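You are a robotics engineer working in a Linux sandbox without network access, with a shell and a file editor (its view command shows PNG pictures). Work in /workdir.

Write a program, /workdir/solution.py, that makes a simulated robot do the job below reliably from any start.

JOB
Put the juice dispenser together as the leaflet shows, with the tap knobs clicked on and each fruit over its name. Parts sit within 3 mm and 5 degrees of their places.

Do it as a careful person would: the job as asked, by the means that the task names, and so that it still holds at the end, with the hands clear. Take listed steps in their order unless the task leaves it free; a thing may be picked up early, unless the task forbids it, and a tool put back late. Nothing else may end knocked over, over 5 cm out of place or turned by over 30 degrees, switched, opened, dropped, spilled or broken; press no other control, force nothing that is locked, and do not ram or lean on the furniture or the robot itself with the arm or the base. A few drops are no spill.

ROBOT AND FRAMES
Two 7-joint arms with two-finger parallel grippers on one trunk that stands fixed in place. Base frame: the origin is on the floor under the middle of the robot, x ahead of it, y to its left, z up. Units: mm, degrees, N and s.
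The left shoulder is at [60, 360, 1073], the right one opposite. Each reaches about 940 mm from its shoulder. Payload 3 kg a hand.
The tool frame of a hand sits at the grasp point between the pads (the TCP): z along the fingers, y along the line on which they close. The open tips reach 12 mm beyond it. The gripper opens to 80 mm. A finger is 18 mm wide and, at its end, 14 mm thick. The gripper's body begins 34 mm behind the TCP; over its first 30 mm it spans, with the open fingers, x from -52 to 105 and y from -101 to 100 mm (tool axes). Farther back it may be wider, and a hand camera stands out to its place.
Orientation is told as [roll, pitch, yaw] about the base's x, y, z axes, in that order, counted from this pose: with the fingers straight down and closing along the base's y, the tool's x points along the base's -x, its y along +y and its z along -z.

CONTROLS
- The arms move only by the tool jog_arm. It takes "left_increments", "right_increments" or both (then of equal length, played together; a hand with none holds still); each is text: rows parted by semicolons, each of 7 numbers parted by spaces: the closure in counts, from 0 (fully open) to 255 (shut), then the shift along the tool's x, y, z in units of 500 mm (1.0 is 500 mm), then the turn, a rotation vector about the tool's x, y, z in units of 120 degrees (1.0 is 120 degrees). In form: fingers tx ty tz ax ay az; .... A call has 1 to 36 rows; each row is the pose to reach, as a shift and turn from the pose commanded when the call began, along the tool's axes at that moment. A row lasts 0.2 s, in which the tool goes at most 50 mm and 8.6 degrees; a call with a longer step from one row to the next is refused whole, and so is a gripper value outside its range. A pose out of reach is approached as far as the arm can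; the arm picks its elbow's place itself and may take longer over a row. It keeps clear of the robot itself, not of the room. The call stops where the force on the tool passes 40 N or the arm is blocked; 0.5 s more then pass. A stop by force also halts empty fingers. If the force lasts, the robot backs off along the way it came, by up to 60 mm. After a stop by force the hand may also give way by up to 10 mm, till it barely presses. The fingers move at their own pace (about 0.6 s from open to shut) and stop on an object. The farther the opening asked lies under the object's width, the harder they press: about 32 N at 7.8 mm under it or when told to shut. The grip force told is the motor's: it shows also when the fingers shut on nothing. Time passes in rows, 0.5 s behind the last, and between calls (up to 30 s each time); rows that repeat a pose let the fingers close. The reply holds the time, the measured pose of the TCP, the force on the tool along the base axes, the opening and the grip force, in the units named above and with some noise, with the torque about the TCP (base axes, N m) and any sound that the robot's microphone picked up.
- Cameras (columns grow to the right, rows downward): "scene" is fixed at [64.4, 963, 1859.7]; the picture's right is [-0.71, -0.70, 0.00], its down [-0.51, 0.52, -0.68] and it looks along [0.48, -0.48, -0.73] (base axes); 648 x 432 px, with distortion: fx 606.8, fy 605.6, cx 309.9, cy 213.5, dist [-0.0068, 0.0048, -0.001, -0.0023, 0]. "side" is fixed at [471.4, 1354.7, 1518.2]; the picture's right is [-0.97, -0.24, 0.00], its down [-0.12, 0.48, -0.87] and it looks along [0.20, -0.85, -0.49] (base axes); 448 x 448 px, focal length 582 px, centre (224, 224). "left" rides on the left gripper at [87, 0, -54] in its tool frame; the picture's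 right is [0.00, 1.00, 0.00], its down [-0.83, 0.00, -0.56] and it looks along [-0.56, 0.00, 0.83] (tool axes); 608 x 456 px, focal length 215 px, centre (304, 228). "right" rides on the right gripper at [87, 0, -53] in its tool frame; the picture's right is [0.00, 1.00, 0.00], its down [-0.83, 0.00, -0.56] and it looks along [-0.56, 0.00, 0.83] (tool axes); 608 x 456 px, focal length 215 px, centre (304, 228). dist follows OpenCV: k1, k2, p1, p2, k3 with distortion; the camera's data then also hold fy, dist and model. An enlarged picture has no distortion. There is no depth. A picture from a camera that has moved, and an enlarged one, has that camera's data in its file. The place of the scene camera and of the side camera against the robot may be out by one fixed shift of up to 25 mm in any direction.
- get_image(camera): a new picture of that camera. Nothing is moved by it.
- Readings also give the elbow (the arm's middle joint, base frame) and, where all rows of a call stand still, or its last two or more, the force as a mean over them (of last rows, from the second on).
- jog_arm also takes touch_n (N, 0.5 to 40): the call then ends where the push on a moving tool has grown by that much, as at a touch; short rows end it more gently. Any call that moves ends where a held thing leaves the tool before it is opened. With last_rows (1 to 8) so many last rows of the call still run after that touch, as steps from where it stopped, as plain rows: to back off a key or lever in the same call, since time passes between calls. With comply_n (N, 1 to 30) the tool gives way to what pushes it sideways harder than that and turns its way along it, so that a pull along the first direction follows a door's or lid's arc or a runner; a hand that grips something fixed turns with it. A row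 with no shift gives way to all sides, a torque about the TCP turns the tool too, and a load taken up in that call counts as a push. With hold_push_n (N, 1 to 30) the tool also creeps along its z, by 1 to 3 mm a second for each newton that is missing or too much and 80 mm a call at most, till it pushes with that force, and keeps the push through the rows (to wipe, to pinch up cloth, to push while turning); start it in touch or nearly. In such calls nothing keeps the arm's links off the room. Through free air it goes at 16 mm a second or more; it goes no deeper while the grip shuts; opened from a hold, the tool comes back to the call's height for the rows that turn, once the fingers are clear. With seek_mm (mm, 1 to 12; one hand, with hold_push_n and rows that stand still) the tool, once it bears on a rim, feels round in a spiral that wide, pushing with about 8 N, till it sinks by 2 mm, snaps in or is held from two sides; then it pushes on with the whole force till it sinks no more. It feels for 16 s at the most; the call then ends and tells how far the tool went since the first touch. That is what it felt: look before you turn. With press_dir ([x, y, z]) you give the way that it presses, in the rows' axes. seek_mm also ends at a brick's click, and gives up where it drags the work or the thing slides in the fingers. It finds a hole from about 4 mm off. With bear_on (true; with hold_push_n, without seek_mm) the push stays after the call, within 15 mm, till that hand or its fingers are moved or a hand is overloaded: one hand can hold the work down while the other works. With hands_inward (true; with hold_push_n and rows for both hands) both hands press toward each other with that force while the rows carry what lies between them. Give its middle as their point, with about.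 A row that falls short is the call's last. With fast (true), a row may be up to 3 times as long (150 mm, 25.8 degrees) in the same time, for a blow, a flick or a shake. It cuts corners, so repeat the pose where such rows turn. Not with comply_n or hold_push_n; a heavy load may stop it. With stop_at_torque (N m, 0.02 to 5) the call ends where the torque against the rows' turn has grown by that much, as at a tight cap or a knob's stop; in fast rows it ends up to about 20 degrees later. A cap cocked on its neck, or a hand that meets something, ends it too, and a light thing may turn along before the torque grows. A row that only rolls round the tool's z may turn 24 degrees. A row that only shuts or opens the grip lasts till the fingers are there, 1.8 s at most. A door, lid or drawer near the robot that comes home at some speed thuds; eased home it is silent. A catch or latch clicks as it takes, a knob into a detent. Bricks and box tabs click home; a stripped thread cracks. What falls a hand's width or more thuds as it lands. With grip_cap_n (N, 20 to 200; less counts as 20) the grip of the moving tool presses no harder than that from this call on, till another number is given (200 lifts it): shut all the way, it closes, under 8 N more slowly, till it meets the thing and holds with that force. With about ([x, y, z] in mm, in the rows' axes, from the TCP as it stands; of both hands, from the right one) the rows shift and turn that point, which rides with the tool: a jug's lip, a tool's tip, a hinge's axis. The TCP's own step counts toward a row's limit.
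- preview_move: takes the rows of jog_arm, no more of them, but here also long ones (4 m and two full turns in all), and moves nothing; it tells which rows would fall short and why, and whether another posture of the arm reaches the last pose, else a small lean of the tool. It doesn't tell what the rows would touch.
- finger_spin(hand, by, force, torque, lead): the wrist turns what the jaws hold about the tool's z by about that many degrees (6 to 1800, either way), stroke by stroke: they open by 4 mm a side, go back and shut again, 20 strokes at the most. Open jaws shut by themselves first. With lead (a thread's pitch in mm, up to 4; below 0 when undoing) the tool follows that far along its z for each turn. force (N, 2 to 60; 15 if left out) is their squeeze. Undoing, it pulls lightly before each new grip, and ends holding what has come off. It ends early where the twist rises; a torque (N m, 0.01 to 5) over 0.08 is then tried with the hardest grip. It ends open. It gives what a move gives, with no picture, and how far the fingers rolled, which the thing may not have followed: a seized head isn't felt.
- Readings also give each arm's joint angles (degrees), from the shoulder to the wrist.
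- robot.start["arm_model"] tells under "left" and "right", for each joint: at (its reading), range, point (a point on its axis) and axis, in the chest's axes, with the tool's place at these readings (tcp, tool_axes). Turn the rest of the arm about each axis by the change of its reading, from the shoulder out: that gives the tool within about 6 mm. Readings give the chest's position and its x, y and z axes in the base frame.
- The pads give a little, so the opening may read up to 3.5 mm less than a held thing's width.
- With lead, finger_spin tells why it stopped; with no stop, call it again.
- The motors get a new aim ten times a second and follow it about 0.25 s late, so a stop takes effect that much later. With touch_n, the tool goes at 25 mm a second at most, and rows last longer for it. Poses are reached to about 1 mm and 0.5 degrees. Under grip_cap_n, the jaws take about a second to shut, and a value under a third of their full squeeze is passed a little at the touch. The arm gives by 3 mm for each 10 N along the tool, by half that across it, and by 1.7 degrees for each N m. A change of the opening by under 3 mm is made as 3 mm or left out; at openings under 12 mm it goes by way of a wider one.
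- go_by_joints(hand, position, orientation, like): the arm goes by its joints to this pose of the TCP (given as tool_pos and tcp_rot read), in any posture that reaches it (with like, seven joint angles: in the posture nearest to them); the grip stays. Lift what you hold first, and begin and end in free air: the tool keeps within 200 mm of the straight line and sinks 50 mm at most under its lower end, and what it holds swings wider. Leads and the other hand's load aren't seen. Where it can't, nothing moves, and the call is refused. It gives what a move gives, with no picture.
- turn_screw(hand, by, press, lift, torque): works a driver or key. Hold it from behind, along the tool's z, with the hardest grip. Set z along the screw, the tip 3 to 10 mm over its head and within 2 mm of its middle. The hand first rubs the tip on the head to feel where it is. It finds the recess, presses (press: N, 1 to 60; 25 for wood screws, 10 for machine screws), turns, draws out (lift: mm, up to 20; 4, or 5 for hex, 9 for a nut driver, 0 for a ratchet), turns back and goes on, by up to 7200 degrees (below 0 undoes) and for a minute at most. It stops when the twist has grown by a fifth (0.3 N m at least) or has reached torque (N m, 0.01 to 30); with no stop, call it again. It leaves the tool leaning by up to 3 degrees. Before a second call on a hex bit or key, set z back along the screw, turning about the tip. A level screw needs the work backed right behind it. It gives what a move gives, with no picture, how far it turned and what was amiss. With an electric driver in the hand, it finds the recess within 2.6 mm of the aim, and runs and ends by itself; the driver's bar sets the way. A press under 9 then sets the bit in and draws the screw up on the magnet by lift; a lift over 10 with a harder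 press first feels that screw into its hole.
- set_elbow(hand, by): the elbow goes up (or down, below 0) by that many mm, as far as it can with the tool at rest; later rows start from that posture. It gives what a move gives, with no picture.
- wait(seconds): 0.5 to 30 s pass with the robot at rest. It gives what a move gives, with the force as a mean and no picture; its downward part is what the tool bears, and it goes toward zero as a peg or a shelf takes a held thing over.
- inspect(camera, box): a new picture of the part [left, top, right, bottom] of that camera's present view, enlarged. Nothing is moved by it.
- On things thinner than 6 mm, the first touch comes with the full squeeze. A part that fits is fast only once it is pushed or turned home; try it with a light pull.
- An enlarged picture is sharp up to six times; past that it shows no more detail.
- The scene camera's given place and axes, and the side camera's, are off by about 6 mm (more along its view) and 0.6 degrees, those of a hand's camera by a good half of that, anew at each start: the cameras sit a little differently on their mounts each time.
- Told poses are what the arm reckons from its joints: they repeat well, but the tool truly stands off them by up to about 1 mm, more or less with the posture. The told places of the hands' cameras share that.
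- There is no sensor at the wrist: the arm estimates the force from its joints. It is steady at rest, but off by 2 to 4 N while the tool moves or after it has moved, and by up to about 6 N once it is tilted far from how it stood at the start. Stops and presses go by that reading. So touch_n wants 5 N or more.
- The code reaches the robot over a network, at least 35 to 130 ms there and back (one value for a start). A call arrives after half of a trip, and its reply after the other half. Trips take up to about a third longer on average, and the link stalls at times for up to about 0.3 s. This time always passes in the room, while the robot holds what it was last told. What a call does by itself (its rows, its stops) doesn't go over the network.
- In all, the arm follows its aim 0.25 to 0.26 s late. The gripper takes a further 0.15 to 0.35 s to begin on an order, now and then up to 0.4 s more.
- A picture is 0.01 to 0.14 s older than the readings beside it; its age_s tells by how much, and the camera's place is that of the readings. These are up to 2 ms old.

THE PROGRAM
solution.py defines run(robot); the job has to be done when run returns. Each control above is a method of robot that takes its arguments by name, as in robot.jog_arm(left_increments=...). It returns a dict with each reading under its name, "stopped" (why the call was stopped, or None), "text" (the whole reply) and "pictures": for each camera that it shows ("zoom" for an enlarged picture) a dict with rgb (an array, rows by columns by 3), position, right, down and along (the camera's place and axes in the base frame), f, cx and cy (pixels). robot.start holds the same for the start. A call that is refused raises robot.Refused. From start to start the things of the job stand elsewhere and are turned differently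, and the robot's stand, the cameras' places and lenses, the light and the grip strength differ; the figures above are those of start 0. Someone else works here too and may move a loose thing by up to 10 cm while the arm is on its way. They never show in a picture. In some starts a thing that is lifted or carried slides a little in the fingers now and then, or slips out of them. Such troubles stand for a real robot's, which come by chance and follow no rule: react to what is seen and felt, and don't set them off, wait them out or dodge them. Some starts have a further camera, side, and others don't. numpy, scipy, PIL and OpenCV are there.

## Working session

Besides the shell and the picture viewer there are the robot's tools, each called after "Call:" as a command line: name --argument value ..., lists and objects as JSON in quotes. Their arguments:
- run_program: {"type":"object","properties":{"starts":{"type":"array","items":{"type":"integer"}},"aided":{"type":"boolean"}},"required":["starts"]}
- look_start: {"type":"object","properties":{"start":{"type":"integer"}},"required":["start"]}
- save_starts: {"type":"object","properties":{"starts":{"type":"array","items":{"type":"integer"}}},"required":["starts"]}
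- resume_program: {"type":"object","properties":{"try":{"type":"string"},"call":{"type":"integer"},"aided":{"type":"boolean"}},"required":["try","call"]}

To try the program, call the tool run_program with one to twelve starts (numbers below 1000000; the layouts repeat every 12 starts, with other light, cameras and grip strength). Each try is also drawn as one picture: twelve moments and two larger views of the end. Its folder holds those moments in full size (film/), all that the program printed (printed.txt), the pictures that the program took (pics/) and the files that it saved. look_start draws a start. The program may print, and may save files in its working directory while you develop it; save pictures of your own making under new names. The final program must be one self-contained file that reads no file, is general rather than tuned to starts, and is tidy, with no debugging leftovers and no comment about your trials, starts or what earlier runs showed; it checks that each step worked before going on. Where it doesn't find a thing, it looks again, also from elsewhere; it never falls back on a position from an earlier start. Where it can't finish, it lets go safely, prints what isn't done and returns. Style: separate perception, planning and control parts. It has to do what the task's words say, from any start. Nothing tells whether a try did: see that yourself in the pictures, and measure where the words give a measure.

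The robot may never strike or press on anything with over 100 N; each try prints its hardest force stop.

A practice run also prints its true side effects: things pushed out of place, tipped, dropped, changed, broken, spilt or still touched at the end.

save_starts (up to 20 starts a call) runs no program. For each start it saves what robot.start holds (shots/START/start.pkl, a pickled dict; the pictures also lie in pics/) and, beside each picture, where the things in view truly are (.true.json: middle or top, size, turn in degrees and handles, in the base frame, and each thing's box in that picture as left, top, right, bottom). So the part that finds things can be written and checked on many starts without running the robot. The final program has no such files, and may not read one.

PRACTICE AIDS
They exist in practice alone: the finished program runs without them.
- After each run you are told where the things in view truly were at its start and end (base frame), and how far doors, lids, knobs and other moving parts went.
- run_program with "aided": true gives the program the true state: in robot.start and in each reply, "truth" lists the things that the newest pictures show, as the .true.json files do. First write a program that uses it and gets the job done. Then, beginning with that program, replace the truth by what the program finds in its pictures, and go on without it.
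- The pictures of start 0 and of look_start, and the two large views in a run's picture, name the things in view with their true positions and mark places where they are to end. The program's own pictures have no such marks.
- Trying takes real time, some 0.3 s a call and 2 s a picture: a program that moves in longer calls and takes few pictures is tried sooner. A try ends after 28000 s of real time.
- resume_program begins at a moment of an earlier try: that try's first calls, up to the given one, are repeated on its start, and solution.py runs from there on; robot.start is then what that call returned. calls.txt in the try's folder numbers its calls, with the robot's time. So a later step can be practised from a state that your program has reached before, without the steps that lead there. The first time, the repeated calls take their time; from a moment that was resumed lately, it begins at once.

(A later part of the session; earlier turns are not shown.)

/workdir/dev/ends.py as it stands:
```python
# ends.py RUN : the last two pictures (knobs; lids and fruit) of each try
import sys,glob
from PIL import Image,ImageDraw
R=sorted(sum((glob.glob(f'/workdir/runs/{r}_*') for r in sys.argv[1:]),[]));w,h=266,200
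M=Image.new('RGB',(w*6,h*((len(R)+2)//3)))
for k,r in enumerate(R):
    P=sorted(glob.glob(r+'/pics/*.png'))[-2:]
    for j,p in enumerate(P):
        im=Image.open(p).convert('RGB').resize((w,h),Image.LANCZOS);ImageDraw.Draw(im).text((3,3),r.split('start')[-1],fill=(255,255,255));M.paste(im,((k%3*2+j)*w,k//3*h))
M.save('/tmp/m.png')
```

Call:
run_program --starts '[96,97,98,99,100,101,102,103,104,105,106,107]'

```text
start 96: the program ran to its end; ended at 1233 s after 699 calls; force stops 0; side effects: none; picture: runs/043_start96/film.png
truly, at the start (base frame, mm): drip pan middle [611.0, 303.0, 751.0], turned -87.0 degrees; drip grid middle [597.0, 378.0, 754.0], turned -91.0 degrees; bowl seal middle [592.0, 452.0, 746.0], turned -98.0 degrees; paddle bearing middle [696.0, 595.0, 748.0], turned -63.0 degrees; dispenser bowl middle [826.0, 340.0, 802.0], turned -90.0 degrees; stirring paddle middle [705.0, 504.0, 790.0], turned -95.0 degrees; bowl lid middle [843.0, 516.0, 756.0], turned -74.0 degrees; tap piston middle [713.0, 405.0, 769.0], turned -90.0 degrees; mango topper middle [757.0, -205.0, 787.0], turned -90.0 degrees; drip pan middle [625.0, -101.0, 751.0], turned -108.0 degrees; drip grid middle [635.0, -200.0, 754.0], turned -76.0 degrees; bowl seal middle [645.0, -277.0, 746.0], turned -91.0 degrees; paddle bearing middle [640.0, -384.0, 748.0], turned -67.0 degrees; dispenser bowl middle [826.0, -140.0, 802.0], turned -90.0 degrees; stirring paddle middle [728.0, -308.0, 790.0], turned -94.0 degrees; bowl lid middle [852.0, -312.0, 756.0], turned -90.0 degrees
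truly, at the end (base frame, mm): drip pan middle [660.0, 172.0, 757.0], turned -90.0 degrees; drip grid middle [661.0, 173.0, 764.0], turned -90.0 degrees; bowl seal middle [776.0, 172.0, 876.0], turned -99.0 degrees; paddle bearing middle [775.0, 172.0, 928.0], turned -79.0 degrees; dispenser bowl middle [751.0, 172.0, 932.0], turned -90.0 degrees; stirring paddle middle [775.0, 172.0, 939.0], turned -90.0 degrees; bowl lid middle [774.0, 172.0, 1004.0], turned -105.0 degrees; tap piston middle [681.0, 172.0, 908.0], turned -87.0 degrees; mango topper middle [774.0, 171.0, 1032.0], turned -74.0 degrees; drip pan middle [660.0, 28.0, 757.0], turned -90.0 degrees; drip grid middle [660.0, 28.0, 764.0], turned -90.0 degrees; bowl seal middle [775.0, 28.0, 876.0], turned -89.0 degrees; dispenser bowl middle [750.0, 28.0, 932.0], turned -91.0 degrees; stirring paddle middle [776.0, 29.0, 939.0], turned -90.0 degrees; bowl lid middle [774.0, 28.0, 1004.0], turned -33.0 degrees; tap piston middle [679.0, 29.0, 908.0], turned -106.0 degrees
lid: it slipped out of the fingers

start 97: the program ran to its end; ended at 1242 s after 697 calls; force stops 0; side effects: none; picture: runs/043_start97/film.png
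truly, at the start (base frame, mm): drip pan middle [635.0, 198.0, 751.0], turned -77.0 degrees; drip grid middle [619.0, 294.0, 754.0], turned -95.0 degrees; bowl seal middle [594.0, 380.0, 746.0], turned -91.0 degrees; paddle bearing middle [666.0, 347.0, 748.0], turned -111.0 degrees; dispenser bowl middle [826.0, 240.0, 802.0], turned -90.0 degrees; stirring paddle middle [729.0, 399.0, 790.0], turned -85.0 degrees; bowl lid middle [855.0, 408.0, 756.0], turned -88.0 degrees; tap piston middle [713.0, 305.0, 769.0], turned -90.0 degrees; mango topper middle [757.0, -305.0, 787.0], turned -90.0 degrees; drip pan middle [626.0, -193.0, 751.0], turned -113.0 degrees; drip grid middle [634.0, -292.0, 754.0], turned -78.0 degrees; bowl seal middle [652.0, -393.0, 746.0], turned -106.0 degrees; paddle bearing middle [594.0, -412.0, 748.0], turned -89.0 degrees; dispenser bowl middle [826.0, -240.0, 802.0], turned -90.0 degrees; stirring paddle middle [783.0, -390.0, 790.0], turned -70.0 degrees; bowl lid middle [927.0, -396.0, 756.0], turned -86.0 degrees
truly, at the end (base frame, mm): drip pan middle [660.0, 72.0, 757.0], turned -90.0 degrees; drip grid middle [660.0, 72.0, 764.0], turned -89.0 degrees; bowl seal middle [775.0, 72.0, 876.0], turned -92.0 degrees; paddle bearing middle [775.0, 72.0, 928.0], turned -111.0 degrees; dispenser bowl middle [750.0, 73.0, 932.0], turned -90.0 degrees; stirring paddle middle [776.0, 72.0, 939.0], turned -90.0 degrees; bowl lid middle [775.0, 72.0, 1004.0], turned -103.0 degrees; tap piston middle [680.0, 73.0, 908.0], turned -90.0 degrees; mango topper middle [775.0, 71.0, 1032.0], turned -59.0 degrees; drip pan middle [659.0, -72.0, 757.0], turned -90.0 degrees; drip grid middle [659.0, -72.0, 764.0], turned -90.0 degrees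; bowl seal middle [775.0, -72.0, 876.0], turned -108.0 degrees; dispenser bowl middle [750.0, -72.0, 932.0], turned -90.0 degrees; stirring paddle middle [776.0, -72.0, 939.0], turned 0.0 degrees; bowl lid middle [775.0, -72.0, 1004.0], turned -71.0 degrees; tap piston middle [680.0, -72.0, 909.0], turned -90.0 degrees

start 98: the program ran to its end; ended at 1323 s after 755 calls; force stops 0; side effects: none; picture: runs/043_start98/film.png
truly, at the start (base frame, mm): drip pan middle [626.0, 209.0, 751.0], turned -59.0 degrees; drip grid middle [606.0, 297.0, 754.0], turned -89.0 degrees; bowl seal middle [592.0, 389.0, 746.0], turned -78.0 degrees; paddle bearing middle [658.0, 463.0, 748.0], turned -78.0 degrees; dispenser bowl middle [826.0, 240.0, 802.0], turned -90.0 degrees; stirring paddle middle [702.0, 396.0, 790.0], turned -93.0 degrees; bowl lid middle [848.0, 424.0, 756.0], turned -101.0 degrees; tap piston middle [713.0, 305.0, 769.0], turned -90.0 degrees; mango topper middle [757.0, -305.0, 787.0], turned -90.0 degrees; drip pan middle [630.0, -202.0, 751.0], turned -92.0 degrees; drip grid middle [629.0, -284.0, 754.0], turned -74.0 degrees; bowl seal middle [638.0, -380.0, 746.0], turned -99.0 degrees; paddle bearing middle [571.0, -360.0, 748.0], turned -121.0 degrees; dispenser bowl middle [826.0, -240.0, 802.0], turned -90.0 degrees; stirring paddle middle [733.0, -419.0, 790.0], turned -99.0 degrees; bowl lid middle [891.0, -397.0, 756.0], turned -103.0 degrees
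truly, at the end (base frame, mm): drip pan middle [661.0, 71.0, 757.0], turned -90.0 degrees; drip grid middle [661.0, 72.0, 764.0], turned -90.0 degrees; bowl seal middle [775.0, 71.0, 876.0], turned -110.0 degrees; paddle bearing middle [775.0, 71.0, 929.0], turned -61.0 degrees; dispenser bowl middle [751.0, 72.0, 932.0], turned -90.0 degrees; stirring paddle middle [775.0, 71.0, 940.0], turned -92.0 degrees; bowl lid middle [775.0, 71.0, 1004.0], turned -116.0 degrees; tap piston middle [681.0, 71.0, 908.0], turned -91.0 degrees; mango topper middle [775.0, 71.0, 1032.0], turned -60.0 degrees; drip pan middle [660.0, -72.0, 757.0], turned -90.0 degrees; drip grid middle [661.0, -71.0, 764.0], turned -90.0 degrees; bowl seal middle [775.0, -72.0, 876.0], turned -99.0 degrees; dispenser bowl middle [750.0, -72.0, 932.0], turned -91.0 degrees; stirring paddle middle [775.0, -71.0, 939.0], turned -90.0 degrees; bowl lid middle [775.0, -72.0, 1004.0], turned -88.0 degrees; tap piston middle [680.0, -71.0, 909.0], turned -92.0 degrees

start 99: the program ran to its end; ended at 1235 s after 681 calls; force stops 0; side effects: none; picture: runs/043_start99/film.png
truly, at the start (base frame, mm): drip pan middle [603.0, 318.0, 751.0], turned -83.0 degrees; drip grid middle [627.0, 399.0, 754.0], turned -88.0 degrees; bowl seal middle [600.0, 489.0, 746.0], turned -95.0 degrees; paddle bearing middle [612.0, 595.0, 748.0], turned -61.0 degrees; dispenser bowl middle [826.0, 340.0, 802.0], turned -90.0 degrees; stirring paddle middle [705.0, 519.0, 790.0], turned -84.0 degrees; bowl lid middle [841.0, 521.0, 756.0], turned -93.0 degrees; tap piston middle [713.0, 405.0, 769.0], turned -90.0 degrees; mango topper middle [757.0, -205.0, 787.0], turned -90.0 degrees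; drip pan middle [623.0, -100.0, 751.0], turned -80.0 degrees; drip grid middle [613.0, -207.0, 754.0], turned -83.0 degrees; bowl seal middle [600.0, -290.0, 746.0], turned -81.0 degrees; paddle bearing middle [637.0, -372.0, 748.0], turned -126.0 degrees; dispenser bowl middle [826.0, -140.0, 802.0], turned -90.0 degrees; stirring paddle middle [704.0, -290.0, 790.0], turned -93.0 degrees; bowl lid middle [861.0, -317.0, 756.0], turned -105.0 degrees
truly, at the end (base frame, mm): drip pan middle [660.0, 172.0, 757.0], turned -90.0 degrees; drip grid middle [660.0, 173.0, 764.0], turned -90.0 degrees; bowl seal middle [775.0, 172.0, 877.0], turned -94.0 degrees; paddle bearing middle [775.0, 172.0, 928.0], turned -62.0 degrees; dispenser bowl middle [751.0, 173.0, 932.0], turned -90.0 degrees; stirring paddle middle [776.0, 172.0, 939.0], turned -90.0 degrees; bowl lid middle [775.0, 172.0, 1004.0], turned -123.0 degrees; tap piston middle [680.0, 173.0, 909.0], turned -89.0 degrees; mango topper middle [774.0, 173.0, 1032.0], turned -74.0 degrees; drip pan middle [660.0, 27.0, 757.0], turned -90.0 degrees; drip grid middle [661.0, 28.0, 764.0], turned -90.0 degrees; bowl seal middle [775.0, 28.0, 876.0], turned -8.0 degrees; dispenser bowl middle [751.0, 28.0, 932.0], turned -90.0 degrees; stirring paddle middle [775.0, 28.0, 939.0], turned -90.0 degrees; bowl lid middle [774.0, 29.0, 1004.0], turned -74.0 degrees; tap piston middle [680.0, 29.0, 909.0], turned -105.0 degrees

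start 100: the program ran to its end; ended at 1267 s after 698 calls; force stops 0; side effects: none; picture: runs/043_start100/film.png
truly, at the start (base frame, mm): drip pan middle [610.0, 217.0, 751.0], turned -109.0 degrees; drip grid middle [637.0, 303.0, 754.0], turned -96.0 degrees; bowl seal middle [615.0, 380.0, 746.0], turned -89.0 degrees; paddle bearing middle [744.0, 506.0, 748.0], turned -95.0 degrees; dispenser bowl middle [826.0, 240.0, 802.0], turned -90.0 degrees; stirring paddle middle [705.0, 438.0, 790.0], turned -85.0 degrees; bowl lid middle [854.0, 397.0, 756.0], turned -92.0 degrees; tap piston middle [713.0, 305.0, 769.0], turned -90.0 degrees; mango topper middle [757.0, -305.0, 787.0], turned -90.0 degrees; drip pan middle [611.0, -213.0, 751.0], turned -82.0 degrees; drip grid middle [626.0, -310.0, 754.0], turned -92.0 degrees; bowl seal middle [611.0, -397.0, 746.0], turned -84.0 degrees; paddle bearing middle [598.0, -473.0, 748.0], turned -119.0 degrees; dispenser bowl middle [826.0, -240.0, 802.0], turned -90.0 degrees; stirring paddle middle [709.0, -398.0, 790.0], turned -86.0 degrees; bowl lid middle [850.0, -422.0, 756.0], turned -76.0 degrees
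truly, at the end (base frame, mm): drip pan middle [659.0, 71.0, 757.0], turned -90.0 degrees; drip grid middle [659.0, 71.0, 764.0], turned -90.0 degrees; bowl seal middle [775.0, 71.0, 876.0], turned -90.0 degrees; paddle bearing middle [775.0, 72.0, 928.0], turned -33.0 degrees; dispenser bowl middle [751.0, 72.0, 932.0], turned -89.0 degrees; stirring paddle middle [775.0, 71.0, 939.0], turned -90.0 degrees; bowl lid middle [775.0, 72.0, 1004.0], turned -107.0 degrees; tap piston middle [681.0, 71.0, 909.0], turned -92.0 degrees; mango topper middle [774.0, 72.0, 1032.0], turned -60.0 degrees; drip pan middle [660.0, -72.0, 757.0], turned -90.0 degrees; drip grid middle [660.0, -72.0, 764.0], turned -90.0 degrees; bowl seal middle [775.0, -72.0, 876.0], turned -54.0 degrees; dispenser bowl middle [751.0, -72.0, 932.0], turned -89.0 degrees; stirring paddle middle [775.0, -72.0, 939.0], turned -90.0 degrees; bowl lid middle [774.0, -72.0, 1004.0], turned -61.0 degrees; tap piston middle [680.0, -73.0, 909.0], turned -90.0 degrees
paddle: it slipped out of the fingers

start 101: the program ran to its end; ended at 1272 s after 682 calls; force stops 0; side effects: none; picture: runs/043_start101/film.png
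truly, at the start (base frame, mm): drip pan middle [633.0, 312.0, 751.0], turned -90.0 degrees; drip grid middle [611.0, 388.0, 754.0], turned -86.0 degrees; bowl seal middle [603.0, 481.0, 746.0], turned -67.0 degrees; paddle bearing middle [598.0, 568.0, 748.0], turned -98.0 degrees; dispenser bowl middle [826.0, 340.0, 802.0], turned -90.0 degrees; stirring paddle middle [711.0, 511.0, 790.0], turned -80.0 degrees; bowl lid middle [841.0, 517.0, 756.0], turned -91.0 degrees; tap piston middle [713.0, 405.0, 769.0], turned -90.0 degrees; mango topper middle [757.0, -205.0, 787.0], turned -90.0 degrees; drip pan middle [601.0, -96.0, 751.0], turned -83.0 degrees; drip grid middle [622.0, -187.0, 754.0], turned -111.0 degrees; bowl seal middle [589.0, -267.0, 746.0], turned -87.0 degrees; paddle bearing middle [610.0, -324.0, 748.0], turned -77.0 degrees; dispenser bowl middle [826.0, -140.0, 802.0], turned -90.0 degrees; stirring paddle middle [716.0, -315.0, 790.0], turned -68.0 degrees; bowl lid middle [894.0, -328.0, 756.0], turned -76.0 degrees
truly, at the end (base frame, mm): drip pan middle [660.0, 171.0, 757.0], turned -90.0 degrees; drip grid middle [660.0, 172.0, 764.0], turned -90.0 degrees; bowl seal middle [775.0, 171.0, 876.0], turned -65.0 degrees; paddle bearing middle [775.0, 172.0, 928.0], turned -118.0 degrees; dispenser bowl middle [750.0, 172.0, 932.0], turned -91.0 degrees; stirring paddle middle [776.0, 171.0, 939.0], turned -90.0 degrees; bowl lid middle [775.0, 171.0, 1004.0], turned -121.0 degrees; tap piston middle [680.0, 173.0, 908.0], turned -90.0 degrees; mango topper middle [775.0, 171.0, 1032.0], turned -74.0 degrees; drip pan middle [660.0, 27.0, 757.0], turned -90.0 degrees; drip grid middle [660.0, 28.0, 764.0], turned -90.0 degrees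; bowl seal middle [776.0, 27.0, 876.0], turned -11.0 degrees; paddle bearing middle [775.0, 28.0, 928.0], turned -72.0 degrees; dispenser bowl middle [751.0, 28.0, 932.0], turned -90.0 degrees; stirring paddle middle [775.0, 28.0, 939.0], turned 0.0 degrees; bowl lid middle [774.0, 28.0, 1004.0], turned -46.0 degrees

start 102: the program ran to its end; ended at 1353 s after 747 calls; force stops 0; side effects: none; picture: runs/043_start102/film.png
truly, at the start (base frame, mm): drip pan middle [611.0, 320.0, 751.0], turned -89.0 degrees; drip grid middle [626.0, 403.0, 754.0], turned -73.0 degrees; bowl seal middle [593.0, 502.0, 746.0], turned -87.0 degrees; paddle bearing middle [687.0, 558.0, 748.0], turned -112.0 degrees; dispenser bowl middle [826.0, 340.0, 802.0], turned -90.0 degrees; stirring paddle middle [716.0, 492.0, 790.0], turned -91.0 degrees; bowl lid middle [881.0, 494.0, 756.0], turned -73.0 degrees; tap piston middle [713.0, 405.0, 769.0], turned -90.0 degrees; mango topper middle [757.0, -205.0, 787.0], turned -90.0 degrees; drip pan middle [612.0, -102.0, 751.0], turned -109.0 degrees; drip grid middle [640.0, -188.0, 754.0], turned -94.0 degrees; bowl seal middle [607.0, -275.0, 746.0], turned -70.0 degrees; paddle bearing middle [655.0, -405.0, 748.0], turned -100.0 degrees; dispenser bowl middle [826.0, -140.0, 802.0], turned -90.0 degrees; stirring paddle middle [732.0, -318.0, 790.0], turned -80.0 degrees; bowl lid middle [911.0, -326.0, 756.0], turned -118.0 degrees
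truly, at the end (base frame, mm): drip pan middle [659.0, 171.0, 757.0], turned -90.0 degrees; drip grid middle [659.0, 172.0, 764.0], turned -90.0 degrees; bowl seal middle [775.0, 172.0, 876.0], turned -103.0 degrees; paddle bearing middle [775.0, 172.0, 929.0], turned -118.0 degrees; dispenser bowl middle [750.0, 173.0, 932.0], turned -89.0 degrees; stirring paddle middle [775.0, 172.0, 940.0], turned -90.0 degrees; bowl lid middle [774.0, 173.0, 1004.0], turned -103.0 degrees; tap piston middle [680.0, 171.0, 909.0], turned -82.0 degrees; mango topper middle [774.0, 173.0, 1032.0], turned -74.0 degrees; drip pan middle [660.0, 28.0, 757.0], turned -90.0 degrees; drip grid middle [660.0, 29.0, 764.0], turned -90.0 degrees; bowl seal middle [775.0, 29.0, 876.0], turned -53.0 degrees; dispenser bowl middle [750.0, 28.0, 932.0], turned -89.0 degrees; stirring paddle middle [775.0, 29.0, 939.0], turned -90.0 degrees; bowl lid middle [775.0, 28.0, 1004.0], turned -93.0 degrees; tap piston middle [679.0, 28.0, 909.0], turned -83.0 degrees
drip pan: it slipped out of the fingers
lid: it slipped out of the fingers

start 103: the program ran to its end; ended at 1222 s after 675 calls; force stops 0; side effects: none; picture: runs/043_start103/film.png
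truly, at the start (base frame, mm): drip pan middle [619.0, 396.0, 751.0], turned -88.0 degrees; drip grid middle [634.0, 470.0, 754.0], turned -89.0 degrees; bowl seal middle [617.0, 546.0, 746.0], turned -107.0 degrees; paddle bearing middle [741.0, 707.0, 748.0], turned -123.0 degrees; dispenser bowl middle [826.0, 440.0, 802.0], turned -90.0 degrees; stirring paddle middle [712.0, 614.0, 790.0], turned -104.0 degrees; bowl lid middle [901.0, 613.0, 756.0], turned -94.0 degrees; tap piston middle [713.0, 505.0, 769.0], turned -90.0 degrees; mango topper middle [757.0, -105.0, 787.0], turned -90.0 degrees; drip pan middle [633.0, -9.0, 751.0], turned -90.0 degrees; drip grid middle [625.0, -81.0, 754.0], turned -88.0 degrees; bowl seal middle [611.0, -184.0, 746.0], turned -88.0 degrees; paddle bearing middle [598.0, -253.0, 748.0], turned -58.0 degrees; dispenser bowl middle [826.0, -40.0, 802.0], turned -90.0 degrees; stirring paddle middle [709.0, -203.0, 790.0], turned -72.0 degrees; bowl lid middle [877.0, -210.0, 756.0], turned -58.0 degrees
truly, at the end (base frame, mm): drip pan middle [659.0, 271.0, 757.0], turned -90.0 degrees; drip grid middle [660.0, 271.0, 764.0], turned -90.0 degrees; bowl seal middle [776.0, 272.0, 876.0], turned -107.0 degrees; paddle bearing middle [776.0, 272.0, 928.0], turned -136.0 degrees; dispenser bowl middle [752.0, 272.0, 932.0], turned -89.0 degrees; stirring paddle middle [775.0, 272.0, 939.0], turned -90.0 degrees; bowl lid middle [776.0, 273.0, 1004.0], turned -110.0 degrees; tap piston middle [681.0, 271.0, 908.0], turned -90.0 degrees; mango topper middle [776.0, 273.0, 1032.0], turned -60.0 degrees; drip pan middle [659.0, 127.0, 757.0], turned -90.0 degrees; drip grid middle [659.0, 127.0, 764.0], turned -90.0 degrees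; bowl seal middle [775.0, 127.0, 876.0], turned -61.0 degrees; paddle bearing middle [776.0, 128.0, 928.0], turned -2.0 degrees; dispenser bowl middle [751.0, 128.0, 932.0], turned -90.0 degrees; stirring paddle middle [775.0, 128.0, 939.0], turned 1.0 degrees; bowl lid middle [775.0, 129.0, 1004.0], turned -43.0 degrees
piston: things have been moved

start 104: the program ran to its end; ended at 1235 s after 667 calls; force stops 0; side effects: none; picture: runs/043_start104/film.png
truly, at the start (base frame, mm): drip pan middle [616.0, 305.0, 751.0], turned -106.0 degrees; drip grid middle [631.0, 385.0, 754.0], turned -92.0 degrees; bowl seal middle [599.0, 498.0, 746.0], turned -99.0 degrees; paddle bearing middle [613.0, 597.0, 748.0], turned -65.0 degrees; dispenser bowl middle [826.0, 340.0, 802.0], turned -90.0 degrees; stirring paddle middle [707.0, 508.0, 790.0], turned -84.0 degrees; bowl lid middle [906.0, 523.0, 756.0], turned -102.0 degrees; tap piston middle [713.0, 405.0, 769.0], turned -90.0 degrees; mango topper middle [757.0, -205.0, 787.0], turned -90.0 degrees; drip pan middle [632.0, -112.0, 751.0], turned -111.0 degrees; drip grid middle [613.0, -205.0, 754.0], turned -103.0 degrees; bowl seal middle [610.0, -296.0, 746.0], turned -100.0 degrees; paddle bearing middle [714.0, -408.0, 748.0], turned -124.0 degrees; dispenser bowl middle [826.0, -140.0, 802.0], turned -90.0 degrees; stirring paddle middle [717.0, -320.0, 790.0], turned -78.0 degrees; bowl lid middle [894.0, -303.0, 756.0], turned -75.0 degrees
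truly, at the end (base frame, mm): drip pan middle [661.0, 171.0, 757.0], turned -90.0 degrees; drip grid middle [660.0, 172.0, 764.0], turned -90.0 degrees; bowl seal middle [775.0, 171.0, 876.0], turned -131.0 degrees; paddle bearing middle [775.0, 172.0, 928.0], turned -72.0 degrees; dispenser bowl middle [751.0, 172.0, 932.0], turned -91.0 degrees; stirring paddle middle [775.0, 172.0, 939.0], turned -90.0 degrees; bowl lid middle [775.0, 171.0, 1004.0], turned -132.0 degrees; tap piston middle [680.0, 172.0, 908.0], turned -109.0 degrees; mango topper middle [776.0, 171.0, 1032.0], turned -75.0 degrees; drip pan middle [660.0, 28.0, 757.0], turned -90.0 degrees; drip grid middle [661.0, 28.0, 764.0], turned -90.0 degrees; bowl seal middle [775.0, 27.0, 876.0], turned -84.0 degrees; paddle bearing middle [775.0, 28.0, 928.0], turned -123.0 degrees; dispenser bowl middle [751.0, 28.0, 932.0], turned -90.0 degrees; stirring paddle middle [775.0, 29.0, 939.0], turned -90.0 degrees; bowl lid middle [775.0, 29.0, 1004.0], turned -45.0 degrees

start 105: the program ran to its end; ended at 1272 s after 703 calls; force stops 0; side effects: none; picture: runs/043_start105/film.png
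truly, at the start (base frame, mm): drip pan middle [634.0, 304.0, 751.0], turned -92.0 degrees; drip grid middle [599.0, 394.0, 754.0], turned -77.0 degrees; bowl seal middle [602.0, 496.0, 746.0], turned -84.0 degrees; paddle bearing middle [708.0, 591.0, 748.0], turned -105.0 degrees; dispenser bowl middle [826.0, 340.0, 802.0], turned -90.0 degrees; stirring paddle middle [700.0, 491.0, 790.0], turned -95.0 degrees; bowl lid middle [862.0, 544.0, 756.0], turned -97.0 degrees; tap piston middle [713.0, 405.0, 769.0], turned -90.0 degrees; mango topper middle [757.0, -205.0, 787.0], turned -90.0 degrees; drip pan middle [616.0, -127.0, 751.0], turned -84.0 degrees; drip grid middle [626.0, -212.0, 754.0], turned -83.0 degrees; bowl seal middle [606.0, -286.0, 746.0], turned -85.0 degrees; paddle bearing middle [734.0, -395.0, 748.0], turned -91.0 degrees; dispenser bowl middle [826.0, -140.0, 802.0], turned -90.0 degrees; stirring paddle middle [754.0, -295.0, 790.0], turned -83.0 degrees; bowl lid middle [888.0, -318.0, 756.0], turned -88.0 degrees
truly, at the end (base frame, mm): drip pan middle [660.0, 171.0, 757.0], turned -90.0 degrees; drip grid middle [660.0, 172.0, 764.0], turned -90.0 degrees; bowl seal middle [775.0, 172.0, 876.0], turned -111.0 degrees; paddle bearing middle [775.0, 171.0, 928.0], turned -105.0 degrees; dispenser bowl middle [751.0, 172.0, 932.0], turned -89.0 degrees; stirring paddle middle [775.0, 172.0, 939.0], turned -90.0 degrees; bowl lid middle [774.0, 171.0, 1004.0], turned -127.0 degrees; tap piston middle [680.0, 170.0, 909.0], turned -90.0 degrees; mango topper middle [774.0, 171.0, 1032.0], turned -75.0 degrees; drip pan middle [660.0, 28.0, 757.0], turned -90.0 degrees; drip grid middle [661.0, 28.0, 764.0], turned -90.0 degrees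; bowl seal middle [775.0, 28.0, 876.0], turned 19.0 degrees; paddle bearing middle [775.0, 28.0, 928.0], turned -102.0 degrees; dispenser bowl middle [751.0, 27.0, 932.0], turned -90.0 degrees; stirring paddle middle [775.0, 28.0, 939.0], turned -90.0 degrees; bowl lid middle [775.0, 28.0, 1004.0], turned -58.0 degrees
drip grid: it is no longer where it was

start 106: the program ran to its end; ended at 1285 s after 690 calls; force stops 0; side effects: none; picture: runs/043_start106/film.png
truly, at the start (base frame, mm): drip pan middle [635.0, 192.0, 751.0], turned -93.0 degrees; drip grid middle [631.0, 269.0, 754.0], turned -88.0 degrees; bowl seal middle [611.0, 355.0, 746.0], turned -92.0 degrees; paddle bearing middle [574.0, 436.0, 748.0], turned -58.0 degrees; dispenser bowl middle [826.0, 240.0, 802.0], turned -90.0 degrees; stirring paddle middle [704.0, 432.0, 790.0], turned -85.0 degrees; bowl lid middle [873.0, 413.0, 756.0], turned -101.0 degrees; tap piston middle [713.0, 305.0, 769.0], turned -90.0 degrees; mango topper middle [757.0, -305.0, 787.0], turned -90.0 degrees; drip pan middle [633.0, -229.0, 751.0], turned -90.0 degrees; drip grid middle [637.0, -312.0, 754.0], turned -90.0 degrees; bowl seal middle [597.0, -392.0, 746.0], turned -84.0 degrees; paddle bearing middle [674.0, -366.0, 748.0], turned -121.0 degrees; dispenser bowl middle [826.0, -240.0, 802.0], turned -90.0 degrees; stirring paddle middle [714.0, -441.0, 790.0], turned -84.0 degrees; bowl lid middle [844.0, -431.0, 756.0], turned -94.0 degrees
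truly, at the end (base frame, mm): drip pan middle [660.0, 72.0, 757.0], turned -90.0 degrees; drip grid middle [661.0, 72.0, 764.0], turned -90.0 degrees; bowl seal middle [775.0, 72.0, 876.0], turned -92.0 degrees; paddle bearing middle [775.0, 72.0, 929.0], turned -88.0 degrees; dispenser bowl middle [750.0, 73.0, 932.0], turned -90.0 degrees; stirring paddle middle [775.0, 72.0, 940.0], turned -90.0 degrees; bowl lid middle [775.0, 72.0, 1004.0], turned -116.0 degrees; tap piston middle [679.0, 73.0, 908.0], turned -90.0 degrees; mango topper middle [775.0, 72.0, 1032.0], turned -60.0 degrees; drip pan middle [659.0, -72.0, 757.0], turned -90.0 degrees; drip grid middle [659.0, -71.0, 764.0], turned -90.0 degrees; bowl seal middle [775.0, -72.0, 876.0], turned -87.0 degrees; paddle bearing middle [775.0, -72.0, 928.0], turned -132.0 degrees; dispenser bowl middle [751.0, -71.0, 932.0], turned -90.0 degrees; stirring paddle middle [776.0, -72.0, 939.0], turned 0.0 degrees; bowl lid middle [775.0, -72.0, 1004.0], turned -64.0 degrees
drip grid: it is no longer where it was

start 107: the program ran to its end; ended at 1228 s after 686 calls; force stops 0; side effects: none; picture: runs/043_start107/film.png
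truly, at the start (base frame, mm): drip pan middle [599.0, 293.0, 751.0], turned -86.0 degrees; drip grid middle [599.0, 405.0, 754.0], turned -99.0 degrees; bowl seal middle [622.0, 486.0, 746.0], turned -72.0 degrees; paddle bearing middle [613.0, 544.0, 748.0], turned -99.0 degrees; dispenser bowl middle [826.0, 340.0, 802.0], turned -90.0 degrees; stirring paddle middle [721.0, 531.0, 790.0], turned -64.0 degrees; bowl lid middle [851.0, 531.0, 756.0], turned -92.0 degrees; tap piston middle [713.0, 405.0, 769.0], turned -90.0 degrees; mango topper middle [757.0, -205.0, 787.0], turned -90.0 degrees; drip pan middle [638.0, -90.0, 751.0], turned -91.0 degrees; drip grid middle [632.0, -187.0, 754.0], turned -105.0 degrees; bowl seal middle [593.0, -280.0, 746.0], turned -86.0 degrees; paddle bearing middle [688.0, -246.0, 748.0], turned -101.0 degrees; dispenser bowl middle [826.0, -140.0, 802.0], turned -90.0 degrees; stirring paddle middle [722.0, -325.0, 790.0], turned -106.0 degrees; bowl lid middle [855.0, -322.0, 756.0], turned -90.0 degrees
truly, at the end (base frame, mm): drip pan middle [660.0, 172.0, 757.0], turned -90.0 degrees; drip grid middle [660.0, 172.0, 764.0], turned -90.0 degrees; bowl seal middle [775.0, 172.0, 876.0], turned -100.0 degrees; paddle bearing middle [775.0, 172.0, 928.0], turned -99.0 degrees; dispenser bowl middle [751.0, 172.0, 932.0], turned -89.0 degrees; stirring paddle middle [775.0, 172.0, 939.0], turned -90.0 degrees; bowl lid middle [774.0, 173.0, 1004.0], turned -122.0 degrees; tap piston middle [680.0, 171.0, 908.0], turned -90.0 degrees; mango topper middle [774.0, 174.0, 1032.0], turned -75.0 degrees; drip pan middle [659.0, 27.0, 757.0], turned -90.0 degrees; drip grid middle [659.0, 27.0, 764.0], turned -90.0 degrees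; bowl seal middle [775.0, 28.0, 876.0], turned 16.0 degrees; paddle bearing middle [775.0, 28.0, 929.0], turned -151.0 degrees; dispenser bowl middle [750.0, 28.0, 932.0], turned -90.0 degrees; stirring paddle middle [775.0, 28.0, 940.0], turned -91.0 degrees; bowl lid middle [775.0, 29.0, 1004.0], turned -60.0 degrees
paddle: it is no longer where it was
```

```bash
cd /workdir && ls runs | tail -2 && python3 dev/ends.py 043 && cp /tmp/m.png dev/ends_043.png
```

```text
043_start98
043_start99
```

View /workdir/dev/ends_043.png

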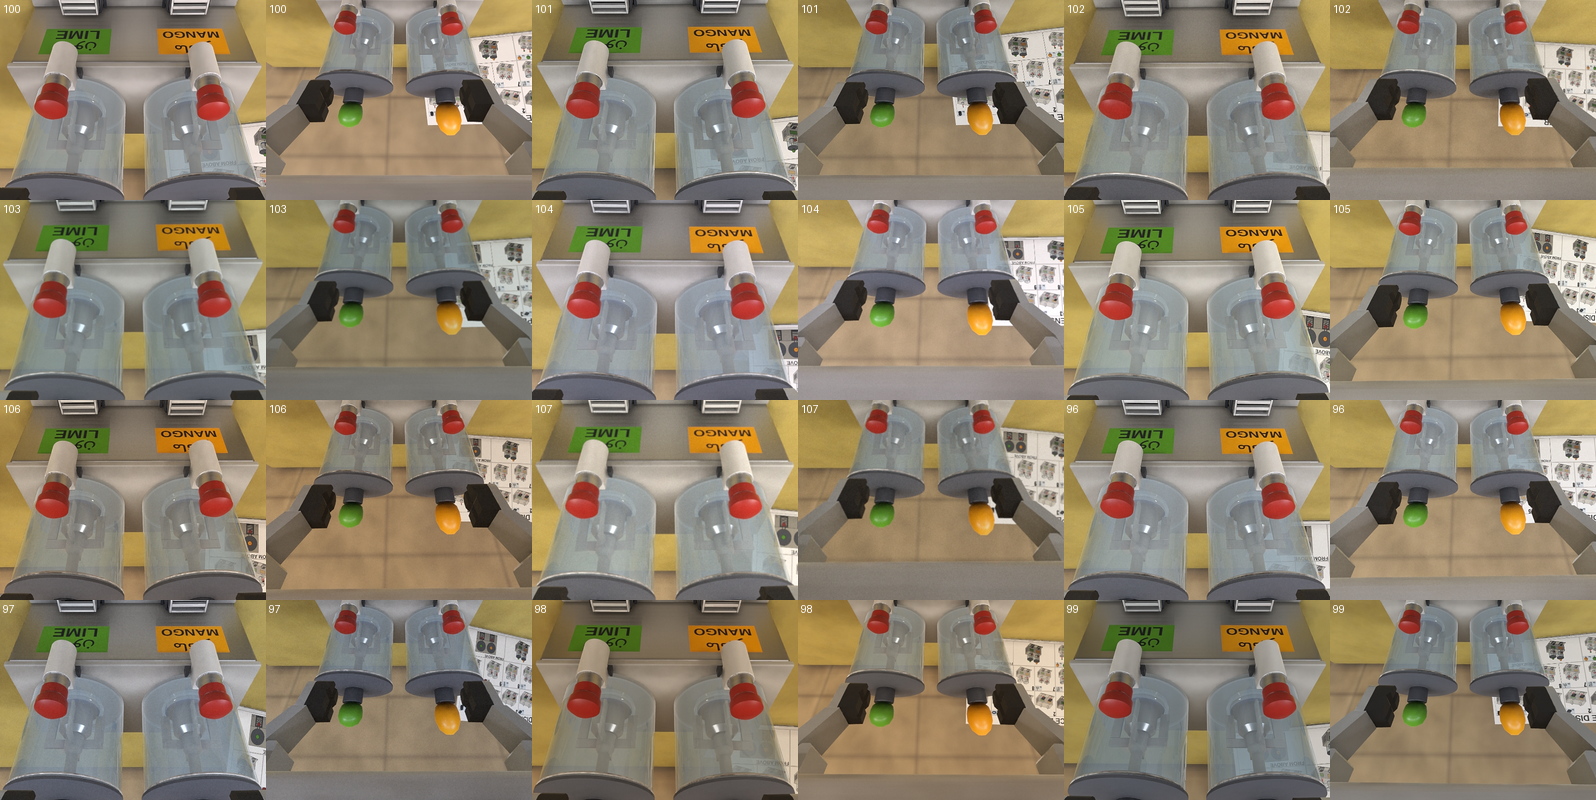

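```bash
cd /workdir && cmp solution.py runs/043_start107/solution.py && echo "solution.py is the program of the last run"; grep -n "^import\|^from" solution.py; grep -nE "open\(|pickle|truth|DEV|start [0-9]+" solution.py | head; cat runs/043_*/printed.txt | sort | uniq -c
```

```text
solution.py is the program of the last run
6:import contextlib
7:import itertools
8:from dataclasses import dataclass, field, replace
9:from functools import cached_property, lru_cache
11:import cv2
12:import numpy as np
13:from scipy.ndimage import maximum_filter1d
14:from scipy.optimize import least_squares
15:from scipy.spatial.transform import Rotation
      2 drip grid: it is no longer where it was
      1 drip pan: it slipped out of the fingers
      2 lid: it slipped out of the fingers
      1 paddle: it is no longer where it was
      1 paddle: it slipped out of the fingers
      1 piston: things have been moved
```

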